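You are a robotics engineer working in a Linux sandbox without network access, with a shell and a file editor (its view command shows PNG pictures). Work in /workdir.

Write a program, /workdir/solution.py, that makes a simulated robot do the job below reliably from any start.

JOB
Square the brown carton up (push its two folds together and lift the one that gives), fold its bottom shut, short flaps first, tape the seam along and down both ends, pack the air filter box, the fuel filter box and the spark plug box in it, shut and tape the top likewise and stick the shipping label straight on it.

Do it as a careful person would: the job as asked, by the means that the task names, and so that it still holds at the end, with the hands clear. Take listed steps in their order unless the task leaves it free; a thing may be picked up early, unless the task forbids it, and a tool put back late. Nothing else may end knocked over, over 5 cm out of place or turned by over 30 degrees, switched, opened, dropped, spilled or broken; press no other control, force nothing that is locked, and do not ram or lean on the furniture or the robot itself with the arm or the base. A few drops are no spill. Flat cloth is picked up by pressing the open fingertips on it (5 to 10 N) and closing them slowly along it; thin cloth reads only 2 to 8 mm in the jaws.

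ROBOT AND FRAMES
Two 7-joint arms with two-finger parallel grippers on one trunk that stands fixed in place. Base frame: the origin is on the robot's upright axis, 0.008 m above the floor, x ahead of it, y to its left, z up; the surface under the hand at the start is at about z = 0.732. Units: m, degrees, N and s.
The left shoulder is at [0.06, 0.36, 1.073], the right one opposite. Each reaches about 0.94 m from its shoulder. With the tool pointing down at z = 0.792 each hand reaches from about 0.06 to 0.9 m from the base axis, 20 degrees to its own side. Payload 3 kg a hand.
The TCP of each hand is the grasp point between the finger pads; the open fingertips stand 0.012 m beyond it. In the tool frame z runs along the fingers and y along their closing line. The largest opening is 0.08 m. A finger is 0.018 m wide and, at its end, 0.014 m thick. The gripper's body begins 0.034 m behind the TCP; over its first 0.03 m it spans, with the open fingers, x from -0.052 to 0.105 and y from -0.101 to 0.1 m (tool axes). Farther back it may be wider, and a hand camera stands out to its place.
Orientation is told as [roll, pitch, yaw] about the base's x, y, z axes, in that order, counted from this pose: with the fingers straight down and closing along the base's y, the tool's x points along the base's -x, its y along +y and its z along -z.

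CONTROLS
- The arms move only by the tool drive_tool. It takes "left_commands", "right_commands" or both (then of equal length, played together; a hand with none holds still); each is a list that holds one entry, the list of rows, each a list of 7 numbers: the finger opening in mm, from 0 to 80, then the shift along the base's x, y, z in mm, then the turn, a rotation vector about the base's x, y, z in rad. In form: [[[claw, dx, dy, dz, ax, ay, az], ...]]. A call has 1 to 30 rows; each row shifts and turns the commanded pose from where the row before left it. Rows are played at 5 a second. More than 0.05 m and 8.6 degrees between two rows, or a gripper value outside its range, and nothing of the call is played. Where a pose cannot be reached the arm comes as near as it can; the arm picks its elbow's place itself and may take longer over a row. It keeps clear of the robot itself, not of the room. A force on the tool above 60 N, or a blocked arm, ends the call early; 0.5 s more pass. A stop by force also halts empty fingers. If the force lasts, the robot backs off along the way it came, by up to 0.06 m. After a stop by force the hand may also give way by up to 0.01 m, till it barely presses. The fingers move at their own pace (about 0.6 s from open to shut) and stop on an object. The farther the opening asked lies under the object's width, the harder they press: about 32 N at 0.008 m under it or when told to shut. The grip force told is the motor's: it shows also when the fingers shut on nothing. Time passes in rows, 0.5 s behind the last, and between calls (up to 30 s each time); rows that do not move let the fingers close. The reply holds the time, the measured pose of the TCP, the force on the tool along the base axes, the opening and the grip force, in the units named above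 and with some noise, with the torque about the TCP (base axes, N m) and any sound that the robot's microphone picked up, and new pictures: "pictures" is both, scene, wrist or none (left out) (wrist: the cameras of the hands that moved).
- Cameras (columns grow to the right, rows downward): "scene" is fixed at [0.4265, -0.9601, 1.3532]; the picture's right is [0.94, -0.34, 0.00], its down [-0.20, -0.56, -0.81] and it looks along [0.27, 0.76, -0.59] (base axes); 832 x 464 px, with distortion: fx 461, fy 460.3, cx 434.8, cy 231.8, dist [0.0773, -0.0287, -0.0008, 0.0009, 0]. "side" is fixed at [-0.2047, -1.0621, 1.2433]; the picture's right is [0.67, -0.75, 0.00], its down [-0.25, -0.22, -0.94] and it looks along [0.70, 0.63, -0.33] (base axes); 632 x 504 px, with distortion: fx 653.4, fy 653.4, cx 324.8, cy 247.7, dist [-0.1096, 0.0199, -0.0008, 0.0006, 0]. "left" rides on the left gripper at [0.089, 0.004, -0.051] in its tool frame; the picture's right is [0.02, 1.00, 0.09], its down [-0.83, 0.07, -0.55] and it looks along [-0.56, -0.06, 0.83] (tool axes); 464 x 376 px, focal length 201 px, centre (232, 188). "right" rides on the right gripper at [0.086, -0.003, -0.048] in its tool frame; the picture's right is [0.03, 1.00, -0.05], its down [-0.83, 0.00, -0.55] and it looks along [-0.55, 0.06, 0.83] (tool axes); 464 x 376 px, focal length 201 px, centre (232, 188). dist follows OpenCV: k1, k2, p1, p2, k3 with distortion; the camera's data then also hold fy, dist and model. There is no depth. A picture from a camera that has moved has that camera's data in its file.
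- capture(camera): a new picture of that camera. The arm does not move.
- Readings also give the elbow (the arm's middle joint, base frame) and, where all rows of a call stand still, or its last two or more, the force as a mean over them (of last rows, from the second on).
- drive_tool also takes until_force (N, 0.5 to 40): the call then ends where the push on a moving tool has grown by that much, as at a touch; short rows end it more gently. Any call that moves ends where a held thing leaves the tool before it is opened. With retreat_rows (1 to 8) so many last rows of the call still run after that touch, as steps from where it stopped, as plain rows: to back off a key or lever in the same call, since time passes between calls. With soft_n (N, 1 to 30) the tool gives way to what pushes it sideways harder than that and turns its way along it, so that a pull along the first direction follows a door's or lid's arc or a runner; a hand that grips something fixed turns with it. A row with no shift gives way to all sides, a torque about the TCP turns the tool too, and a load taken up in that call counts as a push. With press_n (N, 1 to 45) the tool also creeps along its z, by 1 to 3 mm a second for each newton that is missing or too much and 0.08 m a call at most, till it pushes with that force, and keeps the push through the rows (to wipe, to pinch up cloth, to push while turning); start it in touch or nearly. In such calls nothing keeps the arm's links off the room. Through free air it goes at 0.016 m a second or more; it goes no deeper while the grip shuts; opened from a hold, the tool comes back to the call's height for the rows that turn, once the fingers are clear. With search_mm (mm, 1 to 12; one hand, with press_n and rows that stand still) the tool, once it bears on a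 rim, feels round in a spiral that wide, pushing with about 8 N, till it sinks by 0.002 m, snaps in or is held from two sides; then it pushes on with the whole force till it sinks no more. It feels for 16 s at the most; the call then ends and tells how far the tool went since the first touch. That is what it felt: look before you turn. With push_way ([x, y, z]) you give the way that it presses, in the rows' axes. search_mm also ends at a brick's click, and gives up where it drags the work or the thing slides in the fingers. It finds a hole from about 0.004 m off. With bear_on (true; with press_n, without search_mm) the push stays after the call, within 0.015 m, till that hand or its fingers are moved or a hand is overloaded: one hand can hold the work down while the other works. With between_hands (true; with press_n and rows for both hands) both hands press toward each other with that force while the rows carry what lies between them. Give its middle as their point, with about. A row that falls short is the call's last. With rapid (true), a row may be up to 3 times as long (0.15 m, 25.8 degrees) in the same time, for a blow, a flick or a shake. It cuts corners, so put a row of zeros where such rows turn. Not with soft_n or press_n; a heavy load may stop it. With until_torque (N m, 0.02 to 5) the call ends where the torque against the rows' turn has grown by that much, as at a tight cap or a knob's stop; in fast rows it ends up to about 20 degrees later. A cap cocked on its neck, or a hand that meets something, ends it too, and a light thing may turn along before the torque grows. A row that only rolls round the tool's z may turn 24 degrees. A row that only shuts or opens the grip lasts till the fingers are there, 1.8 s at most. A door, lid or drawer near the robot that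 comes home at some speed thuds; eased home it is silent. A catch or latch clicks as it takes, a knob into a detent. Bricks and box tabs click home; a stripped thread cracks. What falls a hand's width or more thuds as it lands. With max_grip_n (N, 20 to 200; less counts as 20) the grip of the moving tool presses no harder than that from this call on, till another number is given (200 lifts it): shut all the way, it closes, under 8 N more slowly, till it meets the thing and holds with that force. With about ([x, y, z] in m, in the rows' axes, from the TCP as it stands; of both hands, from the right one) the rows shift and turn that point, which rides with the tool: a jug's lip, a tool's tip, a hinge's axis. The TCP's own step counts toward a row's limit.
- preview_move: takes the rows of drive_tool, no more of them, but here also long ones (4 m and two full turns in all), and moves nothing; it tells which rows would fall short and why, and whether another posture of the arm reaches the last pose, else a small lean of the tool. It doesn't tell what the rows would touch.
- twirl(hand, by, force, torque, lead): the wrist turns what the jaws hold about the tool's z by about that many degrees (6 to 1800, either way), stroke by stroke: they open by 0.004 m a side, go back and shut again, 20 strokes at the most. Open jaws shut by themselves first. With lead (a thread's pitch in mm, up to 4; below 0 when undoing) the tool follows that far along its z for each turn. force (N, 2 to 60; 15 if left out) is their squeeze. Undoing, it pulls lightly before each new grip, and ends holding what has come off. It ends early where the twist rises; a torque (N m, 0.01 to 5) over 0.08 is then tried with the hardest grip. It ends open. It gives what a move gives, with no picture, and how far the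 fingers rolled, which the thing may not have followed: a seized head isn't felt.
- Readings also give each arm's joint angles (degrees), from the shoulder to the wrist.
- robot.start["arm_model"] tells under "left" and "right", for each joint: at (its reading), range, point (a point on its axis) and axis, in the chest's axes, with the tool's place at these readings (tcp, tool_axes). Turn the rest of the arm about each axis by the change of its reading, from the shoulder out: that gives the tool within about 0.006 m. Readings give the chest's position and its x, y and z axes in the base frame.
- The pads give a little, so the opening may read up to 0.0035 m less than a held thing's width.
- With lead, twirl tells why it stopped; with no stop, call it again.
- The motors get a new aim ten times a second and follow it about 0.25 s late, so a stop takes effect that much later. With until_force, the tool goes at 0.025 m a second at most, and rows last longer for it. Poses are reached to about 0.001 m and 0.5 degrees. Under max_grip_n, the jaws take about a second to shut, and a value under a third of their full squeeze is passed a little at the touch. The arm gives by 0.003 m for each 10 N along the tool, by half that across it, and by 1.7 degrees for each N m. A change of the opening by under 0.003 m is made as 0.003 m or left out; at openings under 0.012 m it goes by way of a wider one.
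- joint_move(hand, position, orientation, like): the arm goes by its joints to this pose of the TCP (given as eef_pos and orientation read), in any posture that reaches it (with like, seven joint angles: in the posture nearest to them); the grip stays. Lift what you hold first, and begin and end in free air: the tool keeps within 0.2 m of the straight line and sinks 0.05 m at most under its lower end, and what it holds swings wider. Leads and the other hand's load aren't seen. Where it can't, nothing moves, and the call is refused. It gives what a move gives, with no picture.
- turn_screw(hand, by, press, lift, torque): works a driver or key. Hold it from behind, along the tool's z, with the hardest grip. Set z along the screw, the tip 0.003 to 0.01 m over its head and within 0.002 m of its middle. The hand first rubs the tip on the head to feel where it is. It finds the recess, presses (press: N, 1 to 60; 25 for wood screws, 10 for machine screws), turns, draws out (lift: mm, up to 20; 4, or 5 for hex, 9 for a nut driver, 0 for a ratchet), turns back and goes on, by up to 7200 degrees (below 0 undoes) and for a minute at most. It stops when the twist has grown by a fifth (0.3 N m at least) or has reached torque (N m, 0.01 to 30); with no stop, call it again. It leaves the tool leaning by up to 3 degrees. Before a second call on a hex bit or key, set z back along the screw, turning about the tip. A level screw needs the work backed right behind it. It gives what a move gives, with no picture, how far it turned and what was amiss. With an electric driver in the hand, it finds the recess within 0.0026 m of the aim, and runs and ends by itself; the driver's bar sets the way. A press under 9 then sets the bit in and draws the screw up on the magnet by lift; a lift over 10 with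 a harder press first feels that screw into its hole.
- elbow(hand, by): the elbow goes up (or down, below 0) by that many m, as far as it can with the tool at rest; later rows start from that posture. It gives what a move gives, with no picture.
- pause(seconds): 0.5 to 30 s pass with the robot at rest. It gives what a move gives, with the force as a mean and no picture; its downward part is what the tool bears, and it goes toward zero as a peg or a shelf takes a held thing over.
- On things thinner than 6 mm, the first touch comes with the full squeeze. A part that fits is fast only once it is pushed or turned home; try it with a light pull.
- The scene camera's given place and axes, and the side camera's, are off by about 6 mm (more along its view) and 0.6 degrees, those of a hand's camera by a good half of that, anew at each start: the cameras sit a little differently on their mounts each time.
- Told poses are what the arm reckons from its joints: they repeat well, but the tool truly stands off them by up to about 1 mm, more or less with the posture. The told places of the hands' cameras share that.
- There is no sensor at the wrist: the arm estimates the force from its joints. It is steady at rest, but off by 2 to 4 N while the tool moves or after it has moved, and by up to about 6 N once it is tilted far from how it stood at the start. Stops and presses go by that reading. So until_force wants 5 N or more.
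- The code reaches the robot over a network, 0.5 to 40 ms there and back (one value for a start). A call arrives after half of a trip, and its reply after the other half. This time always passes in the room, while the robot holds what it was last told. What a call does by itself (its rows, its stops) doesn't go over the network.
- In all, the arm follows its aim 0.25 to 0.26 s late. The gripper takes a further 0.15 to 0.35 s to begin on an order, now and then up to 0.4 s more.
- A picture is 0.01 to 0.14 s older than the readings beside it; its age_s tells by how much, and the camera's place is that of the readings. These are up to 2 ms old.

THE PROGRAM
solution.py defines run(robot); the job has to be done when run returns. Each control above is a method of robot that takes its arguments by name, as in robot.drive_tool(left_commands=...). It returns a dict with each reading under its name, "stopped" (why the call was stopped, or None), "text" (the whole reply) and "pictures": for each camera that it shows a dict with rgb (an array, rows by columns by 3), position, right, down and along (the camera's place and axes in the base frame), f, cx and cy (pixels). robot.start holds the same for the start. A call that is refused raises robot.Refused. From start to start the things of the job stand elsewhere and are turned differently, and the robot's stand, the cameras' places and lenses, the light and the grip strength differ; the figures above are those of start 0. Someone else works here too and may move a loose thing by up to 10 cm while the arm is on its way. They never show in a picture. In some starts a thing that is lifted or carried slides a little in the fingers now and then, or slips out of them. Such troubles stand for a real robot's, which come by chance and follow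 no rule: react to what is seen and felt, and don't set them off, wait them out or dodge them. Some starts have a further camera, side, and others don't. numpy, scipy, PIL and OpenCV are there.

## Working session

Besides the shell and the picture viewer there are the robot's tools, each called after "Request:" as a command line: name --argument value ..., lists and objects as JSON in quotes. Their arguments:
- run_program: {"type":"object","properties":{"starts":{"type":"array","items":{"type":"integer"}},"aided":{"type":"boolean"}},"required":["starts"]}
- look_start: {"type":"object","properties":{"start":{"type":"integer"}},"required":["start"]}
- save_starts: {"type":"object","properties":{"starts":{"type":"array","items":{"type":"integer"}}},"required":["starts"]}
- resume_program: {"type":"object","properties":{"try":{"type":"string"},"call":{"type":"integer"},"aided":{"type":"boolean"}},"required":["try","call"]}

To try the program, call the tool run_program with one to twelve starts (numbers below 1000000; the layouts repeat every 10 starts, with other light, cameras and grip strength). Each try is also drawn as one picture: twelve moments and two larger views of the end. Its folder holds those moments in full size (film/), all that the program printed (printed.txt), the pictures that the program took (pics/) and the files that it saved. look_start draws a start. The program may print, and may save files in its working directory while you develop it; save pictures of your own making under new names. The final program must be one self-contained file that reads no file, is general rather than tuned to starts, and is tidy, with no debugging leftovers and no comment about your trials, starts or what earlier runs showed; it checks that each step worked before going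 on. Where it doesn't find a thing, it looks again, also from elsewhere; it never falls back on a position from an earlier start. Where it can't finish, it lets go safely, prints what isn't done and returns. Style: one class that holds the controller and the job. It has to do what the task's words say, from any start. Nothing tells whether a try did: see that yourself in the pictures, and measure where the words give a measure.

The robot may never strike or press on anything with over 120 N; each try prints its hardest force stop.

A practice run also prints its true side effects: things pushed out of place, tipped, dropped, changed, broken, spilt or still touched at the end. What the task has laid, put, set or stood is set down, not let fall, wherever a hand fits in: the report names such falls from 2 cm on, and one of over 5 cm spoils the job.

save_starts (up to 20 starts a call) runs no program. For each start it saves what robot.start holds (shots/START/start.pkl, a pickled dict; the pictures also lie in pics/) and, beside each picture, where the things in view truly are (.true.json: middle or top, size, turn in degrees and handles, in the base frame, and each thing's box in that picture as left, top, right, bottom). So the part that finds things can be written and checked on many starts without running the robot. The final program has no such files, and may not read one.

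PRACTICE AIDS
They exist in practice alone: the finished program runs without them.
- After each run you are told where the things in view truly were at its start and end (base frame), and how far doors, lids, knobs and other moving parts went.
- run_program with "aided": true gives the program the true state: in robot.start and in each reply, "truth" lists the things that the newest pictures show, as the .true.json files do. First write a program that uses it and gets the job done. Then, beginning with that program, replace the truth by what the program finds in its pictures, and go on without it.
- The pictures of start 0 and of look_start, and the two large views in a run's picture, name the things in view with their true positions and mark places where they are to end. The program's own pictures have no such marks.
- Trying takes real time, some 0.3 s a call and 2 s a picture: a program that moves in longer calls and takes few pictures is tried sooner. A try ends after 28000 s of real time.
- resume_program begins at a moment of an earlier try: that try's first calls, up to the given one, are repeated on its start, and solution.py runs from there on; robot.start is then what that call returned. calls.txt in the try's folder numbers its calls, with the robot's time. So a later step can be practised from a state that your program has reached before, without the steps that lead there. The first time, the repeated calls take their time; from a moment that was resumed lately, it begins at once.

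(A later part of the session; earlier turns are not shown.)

```bash
cd /workdir && wc -l src/*.py && cat src/a_base.py src/b_paths.py
```

```text
  217 src/a_base.py
  125 src/b_paths.py
  282 src/c_vision.py
  166 src/d_control.py
  176 src/e_seeing.py
  106 src/f_planning.py
   88 src/g_handling.py
  185 src/h_job.py
 1345 total
"""Erects a flat carton, tapes its bottom, packs three boxes, tapes its top and labels it."""
import contextlib
import itertools

import cv2
import numpy as np
from scipy import ndimage, optimize
from scipy.spatial.transform import Rotation

X, Y, Z = np.eye(3)
LEVEL = np.array([1.0, 1.0, 0.0])
HANDS = ('left', 'right')
SIDE = {'left': 1, 'right': -1}
OTHER = {'left': 'right', 'right': 'left'}

# The robot. Spheres are (x, y, z, radius) in the frame of the tool or of the forearm.
TOOL_DOWN = np.diag([-1.0, 1.0, -1.0])
SHOULDER = {hand: np.array([0.06, 0.36 * SIDE[hand], 1.073]) for hand in HANDS}
UPPER_ARM, FOREARM, WRIST = np.array([[0.0825, 0, 0.316], [-0.0825, 0, 0.384], [-0.088, 0, 0.207]])
JOINT_LOW, JOINT_HIGH = np.radians([[-164, -99, -164, 26, -164, -33, -209], [164, 99, 164, 174, 164, 179, 119]])
TIP, TIP_HALF, TIP_THICK = 0.0117, 0.0087, 0.0125
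HAND_SPHERES = np.array(
    [(0.002, y, z, 0.027) for y in (-0.078, -0.04, 0, 0.04, 0.078) for z in (-0.062, -0.095)]
    + [(-0.034, 0, -0.065, 0.024), (0.094, 0, -0.066, 0.02), (0.055, 0, -0.088, 0.012), (0, -0.055, -0.135, 0.03),
       (0, 0, -0.14, 0.046), (0, 0, -0.19, 0.048), (0, 0, -0.24, 0.05)])
FOREARM_SPHERES = np.array([(0, 0, 0, 0.056), (0, 0.085, 0, 0.05), (0, 0.085, -0.08, 0.04),
                            (0, 0.05, -0.17, 0.05), (0, 0, -0.25, 0.06), (0.08, 0, -0.38, 0.08)])

# The carton: inside length and width, flap depth, card thickness, and creases from the middle.
LENGTH, WIDTH, FLAP, CARD = 0.22, 0.15, 0.075, 0.0034
LONG_CREASE, SHORT_CREASE = 0.0505, 0.047
END_WALL, SIDE_WALL = (LENGTH + CARD) / 2, (WIDTH + CARD) / 2
LID = LONG_CREASE + CARD / 2
ON_FLAPS, ON_SIDE, ON_END = LONG_CREASE + FLAP, WIDTH / 2 + CARD, LENGTH / 2 + CARD
QUARTER_TURN = 70

# The tape gun as it lies: from the table under the handle's middle, x toward the head and z up.
GUN_HEIGHT, ROLLER_RADIUS = 0.029, 0.012
GUN_ROLL, GUN_ROLLER = np.array([[0.131, 0.03, GUN_HEIGHT], [0.235, -0.03, GUN_HEIGHT]])

GOODS = {'spark plug box': np.array([0.085, 0.028, 0.028]),
         'air filter box': np.array([0.11, 0.055, 0.04]),
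         'fuel filter box': np.array([0.07, 0.042, 0.04])}
LABEL, FEEDER, LABEL_OVERHANG = np.array([0.114, 0.076, 0.0]), np.array([0.118, 0.12, 0.075]), 0.026


# ---------------------------------------------------------------- geometry
# A pose is (position, axes), a waypoint (position, axes, opening in mm), a box (middle, axes, half sizes).

def unit(v):
    return np.asarray(v, float) / np.linalg.norm(v, axis=-1, keepdims=True)


def cos(degrees):
    return np.cos(np.radians(degrees))


def sin(degrees):
    return np.sin(np.radians(degrees))


def turn(axis, degrees):
    return Rotation.from_rotvec(unit(axis) * np.radians(degrees)).as_matrix()


def rotvec(axes):
    return Rotation.from_matrix(axes).as_rotvec()


def heading(v):
    return np.degrees(np.arctan2(v[1], v[0]))


def wrap(degrees, about=0.0, period=360.0):
    return (degrees - about + period / 2) % period - period / 2 + about


def aim(z, x):
    """Axes with the given z, and with x as near to the given one as can be."""
    z = unit(z)
    x = unit(x - z * (x @ z))
    return np.column_stack([x, np.cross(z, x), z])


def within(frame, thing):
    """A pose, waypoint or box that is told in a frame, told outside of it."""
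    return (frame[0] + frame[1] @ thing[0], frame[1] @ thing[1], *thing[2:])


def inverse(pose):
    return -pose[1].T @ pose[0], pose[1].T


def placed(frame, paths):
    return {hand: [within(frame, point) for point in path] for hand, path in paths.items()}


def blend(a, b, share):
    swing = Rotation.from_rotvec(rotvec(b[1] @ a[1].T) * share).as_matrix()
    return (a[0] + (b[0] - a[0]) * share, swing @ a[1], *b[2:])


def apart(a, b):
    """How far two poses differ, a turn counted by the way that it gives at a hand's length."""
    return np.hypot(np.linalg.norm(a[0] - b[0]), 0.1 * np.linalg.norm(rotvec(a[1] @ b[1].T)))


def shifted(point, by):
    return (point[0] + by, *point[1:])


def opened(point, opening):
    return point[0], point[1], opening


def filled(box, radius=0.012):
    """Spheres that stand for a box."""
    middle, axes, half = box
    inner = np.maximum(np.asarray(half) - radius, 0)
    grid = np.array(list(itertools.product(*[np.linspace(-h, h, int(np.ceil(h / 0.02)) + 1) for h in inner])))
    return np.column_stack([middle + grid @ axes.T, np.full(len(grid), radius * 1.2)])


def placed_spheres(frame, spheres):
    return np.column_stack([frame[0] + spheres[:, :3] @ frame[1].T, spheres[:, 3]])


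def clearance(spheres, boxes):
    """The least distance between the spheres and the boxes."""
    least = 1.0
    for middle, axes, half in boxes:
        over = np.abs((spheres[..., :3] - middle) @ axes) - half
        distance = np.linalg.norm(np.maximum(over, 0), axis=-1) + np.minimum(over.max(-1), 0)
        least = min(least, (distance - spheres[..., 3]).min())
    return least


# ---------------------------------------------------------------- kinematics

def joint_turn(angle, about):
    i, j = (about + 1) % 3, (about + 2) % 3
    axes = np.zeros(np.shape(angle) + (3, 3))
    axes[..., about, about] = 1
    axes[..., i, i] = axes[..., j, j] = np.cos(angle)
    axes[..., j, i] = np.sin(angle)
    axes[..., i, j] = -axes[..., j, i]
    return axes


def arm_frames(hand, joints):
    """The poses of the forearm, at the wrist, and of the tool."""
    q = np.moveaxis(joints * np.array([-SIDE[hand], 1] * 4)[:7], -1, 0)
    upper = joint_turn(q[0], 2) @ joint_turn(q[1], 1) @ joint_turn(q[2], 2)
    lower = upper @ joint_turn(q[3], 1)
    wrist = SHOULDER[hand] + upper @ UPPER_ARM + lower @ FOREARM
    forearm = lower @ joint_turn(q[4], 2)
    bent = forearm @ joint_turn(q[5], 1)
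    return (wrist, forearm), (wrist + bent @ WRIST, bent @ joint_turn(q[6], 2))


def arm_spheres(hand, joints, opening=80, load=()):
    """Spheres that stand for the forearm, the hand and its load, for each row of joints."""
    fingers = [(0, side * (opening / 2000 + y), z, r) for side in (-1, 1)
               for y, z, r in ((0.006, 0.002, 0.0095), (0.015, -0.022, 0.013))]
    parts = []
    for (place, axes), spheres in zip(arm_frames(hand, joints), (FOREARM_SPHERES, np.array([*HAND_SPHERES, *load, *fingers]))):
        middles = place[:, None] + spheres[:, :3] @ axes.transpose(0, 2, 1)
        parts.append(np.dstack([middles, np.broadcast_to(spheres[:, 3], middles.shape[:2])]))
    return np.concatenate(parts, axis=1)


def postures(hand, path, count=110):
    """For each pose, postures that are sampled along the last joint, and their strain (infinite if void)."""
    sense = -SIDE[hand]
    place = np.array([point[0] for point in path]) - SHOULDER[hand]
    q7 = np.tile(np.linspace(JOINT_LOW[6], JOINT_HIGH[6], count), 2)
    bent = np.array([point[1] for point in path])[:, None] @ joint_turn(-sense * q7, 2)
    reach = np.einsum('pnij,pi->pnj', bent, place) - WRIST
    a, b = np.linalg.norm(UPPER_ARM), np.linalg.norm(FOREARM)
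    cos4 = ((reach ** 2).sum(-1) - a * a - b * b) / (2 * a * b)
    q4 = np.arccos(UPPER_ARM @ FOREARM / a / b) + np.arccos(np.clip(cos4, -1, 1))
    arm = joint_turn(-q4, 1) @ UPPER_ARM + FOREARM
    sin5 = -reach[..., 1] / arm[..., 0]
    q5 = np.arcsin(np.clip(sin5, -1, 1))
    q5[:, count:] = np.pi - q5[:, count:]
    q6 = np.arctan2(arm[..., 0] * np.cos(q5), arm[..., 2]) - np.arctan2(reach[..., 0], reach[..., 2])
    upper = bent @ joint_turn(-q6, 1) @ joint_turn(-q5, 2) @ joint_turn(-q4, 1)
    flip = np.where(upper[..., 0, 2] - upper[..., 2, 0] >= 0, 1, -1)
    joints = np.stack([sense * np.arctan2(flip * upper[..., 1, 2], flip * upper[..., 0, 2]),
                       flip * np.arccos(np.clip(upper[..., 2, 2], -1, 1)),
                       sense * np.arctan2(flip * upper[..., 2, 1], -flip * upper[..., 2, 0]),
                       q4, sense * q5, q6, np.broadcast_to(q7, q6.shape)], -1)
    joints = wrap(joints, (JOINT_LOW + JOINT_HIGH) / 2, 2 * np.pi)
    margin = np.degrees(np.minimum(joints - JOINT_LOW, JOINT_HIGH - joints))
    strain = (np.maximum(1 - margin / 25, 0) ** 2).sum(-1) + 0.3 * upper[..., 2, 1] ** 2 + 0.02 * joints[..., 2] ** 2
    strain += 4 * np.maximum(0.2 - upper[..., 2, 2], 0)
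    return joints, np.where((np.abs(cos4) < 1) & (np.abs(sin5) < 1) & (margin.min(-1) > 2), strain, np.inf)


def easiest(hand, path, count=110):
    """The easiest posture for each pose by itself, and its strain."""
    joints, strain = postures(hand, path, count)
    best = (np.arange(len(path)), strain.argmin(1))
    return joints[best], strain[best]


def first_posture(hand, path, now, inertia=0.01):
    """The posture at the first pose from which the rest of the path follows most easily."""
    joints, strain = postures(hand, path, 220)
    layers = [(q[np.isfinite(s)], s[np.isfinite(s)]) for q, s in zip(joints, strain)]
    if not len(layers[0][0]):
        raise RuntimeError(f'a place is out of reach of the {hand} hand')
    later, cost = None, 0
    for q, s in reversed([layer for layer in layers if len(layer[0])]):
        cost = s if later is None else s + (cost + 0.3 * ((q[:, None] - later) ** 2).sum(-1)).min(1)
        later = q
    return later[np.argmin(cost + inertia * ((later - now) ** 2).sum(-1))]


# ---------------------------------------------------------------- hand poses
# They are told in the carton's frame: on the table under its middle, x along its length and z up.
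# While it lies crosswise x points to the robot's right; once it stands lengthwise, away from the robot.

def at_fold(side, lean, x, z):
    """The fingertips' inner edge at a fold of the flat carton."""
    axes = aim(-cos(lean) * Z - side * sin(lean) * X, side * X)
    return x * X + z * Z - axes @ [-TIP_HALF, 0, TIP], axes, 50


def at_lifted_fold(angle, inward, down, lean=0):
    return at_fold(1, lean, LENGTH / 2 + WIDTH * cos(angle) - inward, CARD + WIDTH * sin(angle) - down)


def raising_paths(start):
    """Both folds are pushed together and the right one is lifted from an angle till the walls stand upright."""
    edge = -LENGTH / 2
    left = [at_fold(-1, 9, edge - 0.006, 0.0045), at_fold(-1, 9, edge + 0.003, 0.0035)]
    if start < 6:
        fold = LENGTH / 2 + WIDTH
        left.append(at_fold(-1, 9, edge + 0.008, 0.0035))
        right = [at_fold(1, 15, fold + 0.006, 0.007), at_fold(1, 15, fold - 0.003, 0.007), at_fold(1, 15, fold - 0.008, 0.013)]
    else:
        right = [at_lifted_fold(start, inward, 0.003, np.clip(25 - start / 2, 0, 15)) for inward in (-0.01, 0.003)]
    for angle in (6, 9, 12, 16, *range(20, 91, 5)):
        if angle > start:
            left.append(at_fold(-1, 9 if angle <= 20 else 15, edge + np.interp(angle, (20, 25, 66, 90), (6, 3, 3, -23)) / 1000, 0.0035))
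            right.append(at_lifted_fold(angle, np.interp(angle, (20, 25, 50, 55), (7, 4, 4, 2)) / 1000,
                                        np.interp(angle, (20, 55), (0.002, 0.007)), np.clip(25 - angle / 2, 0, 15)))
    return {'left': left, 'right': right}


def clamping_paths(axis, half, stages, slope=9):
    """The hands face each other along an axis that points to the right one. Stages: (middle, roll, gap)."""
    paths = {}
    for hand in HANDS:
        out = -SIDE[hand] * axis
        paths[hand] = []
        for middle, roll, gap in stages:
            axes = turn(axis, roll) @ aim(-cos(slope) * out - sin(slope) * Z, Z)
            paths[hand].append((middle + out * (half + gap) - axes @ [TIP_HALF, 0, TIP], axes, 60))
    return paths


def pinching_paths(rise, opening):
    """Each hand has the top edge of an upright long flap between its fingers."""
    return {hand: [(np.array([-SIDE[hand] * 0.07, SIDE[hand] * SIDE_WALL, 2 * ON_FLAPS - 0.012 + rise]),
                    aim(SIDE[hand] * sin(lean) * X - cos(lean) * Z, -SIDE[hand] * X), opening)]
            for hand, lean in (('left', 20), ('right', 5))}


def long_flap_paths(middle, stages):
    """The inner fingertips at (outward, up, lean) from the creases of the long flaps."""
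    paths = {hand: [] for hand in HANDS}
    for hand, (outward, up, lean) in itertools.product(HANDS, stages):
        out = SIDE[hand] * Y
        axes = aim(-cos(lean) * Z - sin(lean) * out, -X)
        tip = out * (SIDE_WALL + outward) + (middle + LONG_CREASE + up) * Z
        paths[hand].append((tip - TIP * axes[:, 2] + 0.04 * (cos(lean) * out - sin(lean) * Z), axes, 80))
    return paths


def pulling_out(angle, radius=0.05):
    return radius * sin(angle) - CARD / 2 * cos(angle), radius * cos(angle) + CARD / 2 * sin(angle), 20


def pushing_in(angle, radius=0.034, lean=20):
    behind = TIP_THICK if angle < 90 - lean else 0
    radius += behind
    return (CARD / 2 * cos(angle) - radius * sin(angle) + behind * cos(lean),
            CARD / 2 * sin(angle) + radius * cos(angle) - behind * sin(lean), lean)


def short_flap_paths(middle, stages):
    """Both fingertips of each hand on a short flap. Stages: (its angle, distance from its crease, gap)."""
    paths = {hand: [] for hand in HANDS}
    for (hand, lean), (angle, radius, gap) in itertools.product((('left', 15), ('right', -8)), stages):
        out = -SIDE[hand] * X
        axes = aim(-cos(lean) * Z - sin(lean) * out, out)
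        along, off = cos(angle) * Z - sin(angle) * out, cos(angle) * out + sin(angle) * Z
        touch = END_WALL * out + (middle + SHORT_CREASE) * Z + radius * along + (CARD / 2 + gap) * off
        edge = TIP_HALF * np.clip((angle + lean - 90) / 15, -1, 1)
        paths[hand].append((touch - axes @ [edge, 0, TIP], axes, 30))
    return paths


def on_lid(middle, x, y, rise, lean=0, opening=80):
    """The fingertips on the shut flaps; a leaning hand comes from the left."""
    axes = aim(-cos(lean) * Z - sin(lean) * Y, -Y if lean else -X)
    return np.array([x, y, middle + LID + TIP * cos(lean) + TIP_HALF * sin(lean) + rise]), axes, opening


def gun_at(middle, x, rise, slope):
    """The gun's pose with its roller at x and so far over the lid, its handle sloping up toward the robot."""
    ahead = cos(slope) * X - sin(slope) * Z
    axes = aim(-Y, ahead)
    return x * X + (middle + LID + rise) * Z - axes @ GUN_ROLLER, axes


def gun_grip(lean=8, tilt=0):
    """The tool's pose on the handle, in the gun's frame."""
    return 0.03 * X + GUN_HEIGHT * Z, turn(X, tilt) @ aim(sin(lean) * X - cos(lean) * Z, -X), 60 - abs(tilt) / 2


def box_grip(size, way, lean=27, tilt=0, skew=0):
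    """The tool's pose on a box, in the frame at the middle of its base; the camera is toward way * x."""
    return (way * 0.0006 * lean * X + (size[2] - 0.004) * Z,
            turn(Z, skew) @ turn(X, tilt) @ aim(way * sin(lean) * X - cos(lean) * Z, way * X),
            min(1000 * size[1] + 22 + (abs(tilt) + abs(skew)) / 3, 80))


def label_grip(x, rise, pitch, way, opening=0):
    """The tool points along x and down, and its fingers close on the label's faces."""
    return x * X + rise * Z, aim(cos(pitch) * X - sin(pitch) * Z, way * Y), opening


def box_in_carton(hand, x, base, tilt=0):
    """The pose of a box that lies across the upright carton, for a hand that has its camera toward the box's x."""
    return x * X + base * Z, turn(Y, -tilt) @ turn(Z, -90 * SIDE[hand])


def joined(*many):
    return {hand: [point for paths in many for point in paths.get(hand, ())] for hand in HANDS}
```

```bash
cd /workdir && cat src/d_control.py src/e_seeing.py
```

```text
class CartonPacker:
    """The controller and the job. A step that fails raises RuntimeError, a lost load InterruptedError."""

    def __init__(self, robot):
        self.robot = robot
        self.reading = robot.start
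        self.heard = ''
        self.aimed = {hand: (*self.pose(hand), 80) for hand in HANDS}
        self.mount = {hand: within(inverse(self.pose(hand)), camera_pose(robot.start['pictures'][hand])) for hand in HANDS}
        self.camera_error = {hand: np.zeros(6) for hand in HANDS}
        self.balance = {}
        self.held = {}
        self.table = 0.74
        self.table_edges = []
        self.frames, self.boxes = {}, {}
        self.forms = {'carton': [2], 'gun': [], 'label': [], 'board': [], **{name: [1] for name in GOODS}}
        self.sizes = dict(GOODS)
        self.middle = 0
        self.squaring_place = self.work_place = self.gun_home = self.swept = None

    # ------------------------------------------------------------ readings

    def call(self, control, **arguments):
        try:
            reply = getattr(self.robot, control)(**arguments)
        except self.robot.Refused as refusal:
            raise RuntimeError(f'{control} was refused: {refusal}') from None
        if 'left_eef_pos' in reply:
            self.reading = reply
        self.heard += ' '.join(line for line in reply['text'].splitlines() if 'heard' in line)
        return reply

    def pose(self, hand):
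        turned = Rotation.from_euler('xyz', self.reading[hand + '_orientation'], degrees=True)
        return np.array(self.reading[hand + '_eef_pos']), turned.as_matrix() @ TOOL_DOWN

    def joints(self, hand):
        return np.radians(self.reading[hand + '_joint angles'])

    def force(self, hand):
        return np.array(self.reading[hand + '_ft_force'])

    def torque(self, hand):
        return np.array(self.reading[hand + '_ft_torque'])

    def gap(self, hand):
        return self.reading[hand + '_finger_gap']

    # ------------------------------------------------------------ motion

    def move(self, paths, step=0.04, swing=8.0, hold=0, **options):
        """Takes the hands through their waypoints together. Returns whether a guard stopped them."""
        rows = {hand: [] for hand in paths}
        aimed = dict(self.aimed)
        for i in range(max(map(len, paths.values()))):
            goals = {hand: path[min(i, len(path) - 1)] for hand, path in paths.items()}
            legs = {hand: (goal[0] - aimed[hand][0], rotvec(goal[1] @ aimed[hand][1].T)) for hand, goal in goals.items()}
            count = int(np.ceil(max(max(np.linalg.norm(shift) / step, np.degrees(np.linalg.norm(spin)) / swing, 1)
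                                    for shift, spin in legs.values()) - 1e-6))
            for hand, (shift, spin) in legs.items():
                aimed[hand] = (*goals[hand], aimed[hand][2])[:3]
                rows[hand] += [np.r_[aimed[hand][2], shift * 1000 / count, spin / count].tolist()] * count
        for hand in paths:
            rows[hand] += [[float(aimed[hand][2])] + [0.0] * 6] * hold
        self.aimed = aimed
        for first in range(0, len(rows[hand]), 30):
            reply = self.call('drive_tool', **{h + '_commands': [rows[h][first:first + 30]] for h in paths}, **options)
            why = reply['stopped']
            for hand in HANDS:
                if why or hand + ' hand out of reach' in reply['text']:
                    self.aimed = {**self.aimed, hand: (*self.pose(hand), aimed[hand][2])}
            if why and 'left the tool' in why:
                raise InterruptedError('it slipped out of the fingers')
            if why and 'until_force' in options and 'limit' not in why:
                return True
            if why:
                raise RuntimeError(why.split(' (the readings')[0])
        for hand in paths:
            if (np.linalg.norm(self.aimed[hand][0] - aimed[hand][0]) > 0.012
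                    or np.linalg.norm(rotvec(self.aimed[hand][1] @ aimed[hand][1].T)) > 0.1):
                raise RuntimeError(f'the {hand} hand fell short of its aim')
        return False

    def nudge(self, hand, by, **options):
        return self.move({hand: [shifted(self.aimed[hand], by)]}, **options)

    def grip(self, hand, opening, force=200):
        self.move({hand: [opened(self.aimed[hand], opening)]}, hold=2, max_grip_n=force)

    def obstacles(self, *left_out):
        return [box for name, boxes in self.boxes.items() if name not in left_out for box in boxes]

    def arm(self, hand, joints):
        """The spheres of an arm with what it holds, for each row of joints."""
        load = ()
        if hand in self.held:
            name, grip = self.held[hand]
            load = np.vstack([filled(within(inverse(grip), box)) for box in self.model(name, self.forms[name])[2]])
        return arm_spheres(hand, joints, self.aimed[hand][2], load)

    def raised(self, hand, pose, level):
        """The pose lifted to a level, and drawn toward the shoulder as far as reach asks."""
        if level <= pose[0][2]:
            return pose
        lifted = shifted(pose, (level - pose[0][2]) * Z)
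        choices = [shifted(lifted, unit((SHOULDER[hand] - pose[0]) * LEVEL) * d) for d in np.arange(0, 0.13, 0.01)]
        return choices[np.argmax(np.isfinite(easiest(hand, choices)[1]))]

    def route(self, hand, path):
        """The lowest way to the start of a path that is clear, or else the clearest, and its distance from the other arm."""
        now, other, routes = self.joints(hand), self.arm(OTHER[hand], self.joints(OTHER[hand])[None])[0], []
        carried = self.held.get(hand, [None])[0]
        for level in self.table + np.r_[0, np.arange(0.12, 0.46, 0.04)]:
            up, over = self.raised(hand, self.aimed[hand], level), self.raised(hand, path[0], level)
            begin = now if level <= self.aimed[hand][0][2] else first_posture(hand, [up], now, 10)
            joints = np.linspace(begin, first_posture(hand, [over] + path, now), 25)
            spheres, (places, axes) = self.arm(hand, joints), arm_frames(hand, joints)[1]
            if carried:
                sag = (np.linspace(up[0], over[0], 25) - places) * Z
                places, spheres[..., :3] = places + sag, spheres[..., :3] + sag[:, None]
            whole = np.vstack([*spheres, spheres[-1] + np.r_[path[0][0] - over[0], 0]])[:, None]
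            distance = (np.linalg.norm(whole[..., :3] - other[:, :3], axis=-1) - whole[..., 3] - other[:, 3]).min()
            room = min(clearance(spheres, self.obstacles(*[load[0] for load in self.held.values()])),
                       (spheres[..., 2] - spheres[..., 3]).min() - self.table + 0.01)
            routes.append((min(room, 0.025), distance, up, list(zip(places, axes))[3:-1:3] + [over], joints[-1]))
            if min(room, distance) > 0.025:
                break
        return max(routes, key=lambda route: route[0] + min(route[1], 0.025))[1:]

    def travel(self, hand, path, beside=False):
        """Goes through free air to the start of a path. The other arm makes way, unless it works beside this one."""
        path = [(*path[i], self.aimed[hand][2])[:3] for i in np.unique(np.linspace(0, len(path) - 1, 5).astype(int))]
        distance, up, across, posture = self.route(hand, path)
        for aside in () if beside else (0.42, 0.7):
            if distance < 0.05:
                self.retire(OTHER[hand], aside)
                distance, up, across, posture = self.route(hand, path)
        if up[0][2] > self.aimed[hand][0][2] + 0.001:
            self.move({hand: [up]})
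        if hand in self.held or apart(up, across[-1]) < 0.05 or not self.swing_to(hand, across[-1], posture):
            if distance < 0:
                raise RuntimeError('the arms are in each other\'s way')
            self.move({hand: across if apart(up, across[-1]) > 0.05 else across[-1:]}, step=0.025)
        if apart(self.aimed[hand], path[0]) > 0.0001 or self.aimed[hand][2] != path[0][2]:
            self.move({hand: [path[0]]})

    def swing_to(self, hand, pose, posture):
        angles = Rotation.from_matrix(pose[1] @ TOOL_DOWN).as_euler('xyz', degrees=True)
        try:
            reply = self.call('joint_move', hand=hand, position=pose[0].tolist(), orientation=angles.tolist(),
                              like=np.degrees(posture).tolist())
        except RuntimeError:
            return False
        self.aimed[hand] = opened(self.pose(hand) if reply['stopped'] else pose, self.aimed[hand][2])
        if reply['stopped']:
            raise RuntimeError(reply['stopped'])
        return True

    def travel_both(self, paths):
        self.travel('left', paths['left'])
        self.travel('right', paths['right'], beside=True)

    def retire(self, hand, aside=0.42):
        self.travel(hand, [(np.array([0.45, aside * SIDE[hand], 1.04]), TOOL_DOWN, 80)], beside=True)

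    # ------------------------------------------------------------ seeing

    def picture(self, hand):
        picture = self.call('capture', camera=hand)['pictures'][hand]
        return self.developed(dict(picture, hand=hand, told=camera_pose(picture), tool=self.pose(hand),
                                   gap=self.gap(hand), other=self.joints(OTHER[hand])))

    def developed(self, view):
        """The view with what is known of its camera's place and colours applied."""
        hand = view['hand']
        gain, offset = self.balance.get(hand, (1, 0))
        view = dict(view, camera=corrected(view['told'], self.camera_error[hand]), smooth=view['rgb'].astype(np.float32),
                    tones=(tones(view['rgb']) * gain + offset).astype(np.float32))
        return dict(view, free=unhidden(view, arm_spheres(OTHER[hand], view['other'][None])[0]))

    def view_from(self, hand, eye, target, body=None):
        """A view of a target from as near to a place as the arm gets, with the hand on the given side of its camera."""
        home = unit((SHOULDER[hand] - eye) * LEVEL)
        if body is None:
            body = home if unit(target - eye)[2] < -0.9 else (target - eye) * LEVEL
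        poses = []
        for place in eye + np.arange(0, 0.4, 0.02)[:, None] * home:
            camera = aim(target - place, np.cross(body, target - place)) @ turn(X, -11)
            poses.append(opened(within((place, camera), inverse(self.mount[hand])), 80))
        self.travel(hand, [poses[np.argmin(easiest(hand, poses)[1] + 0.15 * np.arange(len(poses)))]])
        return self.picture(hand)

    def balance_colours(self, views):
        """Scales each camera's tones so that the table and the card read the same in both."""
        places = GRID[(np.abs(GRID[..., 0] - 0.77) < 0.17) & (np.abs(GRID[..., 1] + 0.27) < 0.55)][::5] + self.table * Z
        for hand in HANDS:
            values = np.vstack([sample(tones(view['rgb']), pixels)[sample(view['free'], pixels) > 0.99]
                                for view in views if view['hand'] == hand for pixels in [project(view, places)]])
            table = np.median(values[values[:, 0] < np.percentile(values[:, 0], 45)], axis=0)
            warm = values[values[:, 0] > table[0] + 0.5]
            card = np.median(warm[warm[:, 0] >= np.percentile(warm[:, 0], 25)], axis=0) if len(warm) > 50 else table + 0.95 * X
            gain = np.array([0.95 / (card[0] - table[0])] * 2 + [1])
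            middle = np.r_[(table + card)[:2] / 2, table[2]]
            self.balance[hand] = gain, [0.14, 0.06, 0] - gain * middle
        return [self.developed(view) for view in views]

    def find_table_edges(self, views):
        """The front, left and right edges, each as (inward normal, offset)."""
        chart = footprints(views, 'table', [self.table])
        chart[footprints(views, 'card', [self.table]) > 0] = 0

        def edge(yaw, cells):
            normal = turn(Z, yaw) @ X
            depth = np.round(GRID[cells] @ normal / CELL).astype(int)
            behind = np.cumsum(np.bincount(depth - depth.min(), chart[cells])[::-1])[::-1]
            return behind.max(), yaw, normal, (depth.min() + behind.argmax()) * CELL

        middle = (GRID[..., 0] < 0.85) & (np.abs(GRID[..., 1] + 0.25) < 0.45)
        _, yaw, normal, offset = max((edge(yaw, middle) for yaw in np.arange(-30, 30.1, 0.5)), key=lambda e: e[0])
        strip = np.abs(GRID @ normal - offset - 0.17) < 0.15
        self.table_edges = [(normal, offset), edge(yaw - 90, strip & (GRID[..., 1] > -0.2))[2:],
                            edge(yaw + 90, strip & (GRID[..., 1] < -0.2))[2:]]

    def inset(self, points):
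        """How far inside the table's edges the points lie."""
        return np.min([points @ normal - offset for normal, offset in self.table_edges], axis=0)

    def model(self, name, form):
        """The colour of a thing, the parts of it that have that colour, and the room that it takes.

        The form of a box is its scale, that of the carton the angle of its walls and then those of its upper flaps.
        """
        if name == 'label':
            return 'white', [LABEL_SHEET], [LABEL_SHEET, FEEDER_BODY]
        if name == 'board':
            return 'pale', [BOARD_FACE], [BOARD_FACE]
        if name == 'gun':
            return 'red', GUN_RED_PARTS, GUN_BODY
        if name in GOODS:
            return name, [block(self.sizes[name] * form[0])], [block(self.sizes[name] * form[0])]
        panels = standing_carton(self.middle, form[0], form[1:]) if self.middle else lying_carton(form[0])
        return 'card', panels, panels

    def note(self, name, frame, form=None):
        self.frames[name] = frame
        self.forms[name] = np.array(self.forms[name] if form is None else form, float)
        self.boxes[name] = [within(frame, box) for box in self.model(name, self.forms[name])[2]]

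    def search(self, name, views):
        """The rough x, y and yaw of a thing anywhere on the table, and how clearly it shows."""
        on_table = (self.inset(GRID) > -0.02) & (GRID @ self.table_edges[0][0] - self.table_edges[0][1] < 0.7)
        colour, parts, _ = self.model(name, self.forms[name])

        def chart(colour, *heights):
            return footprints(views, colour, self.table + np.array(heights))

        if name == 'label':
            white, dark = chart('white', FEEDER[2]), chart('dark', FEEDER[2])
            rim = [block((0.1, 0.016, 0), LABEL_OVERHANG, y) for y in (-0.05, 0.05)]
            return best_place(lambda yaw: on_table * (mean_under(white, stencil(parts, yaw))
                                                      + mean_under(dark, stencil(rim, yaw))) / 2, np.arange(-90, 90, 6))
        if name == 'board':
            pale, table = chart('pale', 0), chart('table', 0)
            foot, before = ([block((0.02, 0.42, 0), x)] for x in (0.01, -0.01))
            beside = [block((0.02, 0.03, 0), 0.01, y) for y in (-0.23, 0.23)]
            return best_place(lambda yaw: on_table * (2 * mean_under(pale, stencil(foot, yaw)) + sum(
                mean_under(table, stencil(zone, yaw)) for zone in (before, beside))) / 4, np.arange(-45, 46, 2))
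        points = np.vstack([corners(box) for box in parts])
        if name == 'gun':
            shows, yaws = chart(colour, 0.048), np.arange(-180, 180, 5)
        else:
            if name == 'carton' and self.middle:
                points = points[points[:, 2] < self.middle + LID]
                points[:, :2] = np.clip(points[:, :2], [-END_WALL, -SIDE_WALL], [END_WALL, SIDE_WALL])
            shows, yaws = chart(colour, 0.003, points[:, 2].max()), np.arange(-180, 0, 4 if name == 'carton' else 7.5)
            parts = [block(np.ptp(points, axis=0), *(points.min(0) + points.max(0))[:2] / 2)]
        return best_place(lambda yaw: on_table * stands_out(shows, parts, yaw), yaws)

    def shape(self, name, values):
        frame = level_frame(*values[:3], self.table)
        return [within(frame, box) for box in self.model(name, values[3:3 + len(self.forms[name])])[1]]

    def locate(self, name, views):
        """Fits a thing to the views: where it was last, or else where it shows best. Returns whether it was found."""
        form = self.forms[name]
        spread = [0.02, 0.02, 10, *([0.05] if name in GOODS else [5, 20, 20, 20, 20])[:len(form)]]

        def fit(place):
            return fit_outline(views, lambda values: self.shape(name, values), self.model(name, form)[0], [*place, *form], spread)

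        last = self.frames.get(name)
        values, share, _ = fit(place_of(last)) if last else (None, 0, None)
        if share < 0.85:
            place, score = self.search(name, views)
            if last and name in ('carton', *GOODS):
                place[2] = wrap(place[2], place_of(last)[2], 180)
            values, share, _ = max((values, share - 0.05, None), fit(place), key=lambda result: result[1])
            if score < 0.2 or share < 0.5:
                return False
        self.note(name, level_frame(*values[:3], self.table), values[3:])
        return True

    def overview(self, shift=0.0):
        """Views of the whole table from above."""
        eyes = [(hand, np.array([0.7 - abs(shift), y + shift, 1.16]))
                for hand, y in (('right', -0.66), ('left', 0.0), ('left', 0.3), ('right', -0.33))]
        return [self.view_from(hand, eye, eye + 0.2 * X - Z) for hand, eye in eyes]

    def flanking_views(self, name):
        """A view of a thing's last place from either side."""
        middle = np.mean([box[0] for box in self.boxes[name]], axis=0)
        return [self.view_from(hand, middle + [-0.12, 0.22 * SIDE[hand], 0.25], middle) for hand in HANDS]

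    def find(self, name, views=None):
        """Looks for a thing in the given views, then round its last place, then over the whole table."""
        if not (views and self.locate(name, views)
                or name in self.frames and self.locate(name, self.flanking_views(name))
                or any(self.locate(name, self.overview(shift)) for shift in (0.06, -0.1))):
            raise RuntimeError(f'the {name} is not to be found')

    def calibrate_cameras(self):
        """Finds how the cameras truly sit on the hands, from views of the flat carton."""
        frame, views = self.frames['carton'], []
        for hand in HANDS:
            end = frame[0] + frame[1] @ X * (WIDTH / 2 - 0.1 * SIDE[hand])
            for eye, body in (((-0.03, 0, 0.34), (-1, 0.3, 0)), ((-0.08, 0.04, 0.2), (1, 0, 0)), ((-0.02, 0.15, 0.15), (0, -1, 0))):
                mirror = np.array([1, SIDE[hand], 1])
                views.append(self.view_from(hand, end + eye * mirror, end, body * mirror))

        def camera(view, values):
            return corrected(view['told'], values[4:].reshape(2, 6)[HANDS.index(view['hand'])])

        self.find('carton', views)
        values, share, _ = fit_outline(views, lambda values: self.shape('carton', values), 'card',
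                                       [*place_of(self.frames['carton']), *self.forms['carton'], *np.zeros(12)],
                                       [0.02, 0.02, 5, 1] + ([0.004] * 3 + [0.007] * 3) * 2, (16, 9, 5, 3, 3), camera)
        if share < 0.6:
            raise RuntimeError('the views of the carton do not agree')
        self.camera_error = dict(zip(HANDS, values[4:].reshape(2, 6)))
        self.note('carton', level_frame(*values[:3], self.table), values[3:4])
```

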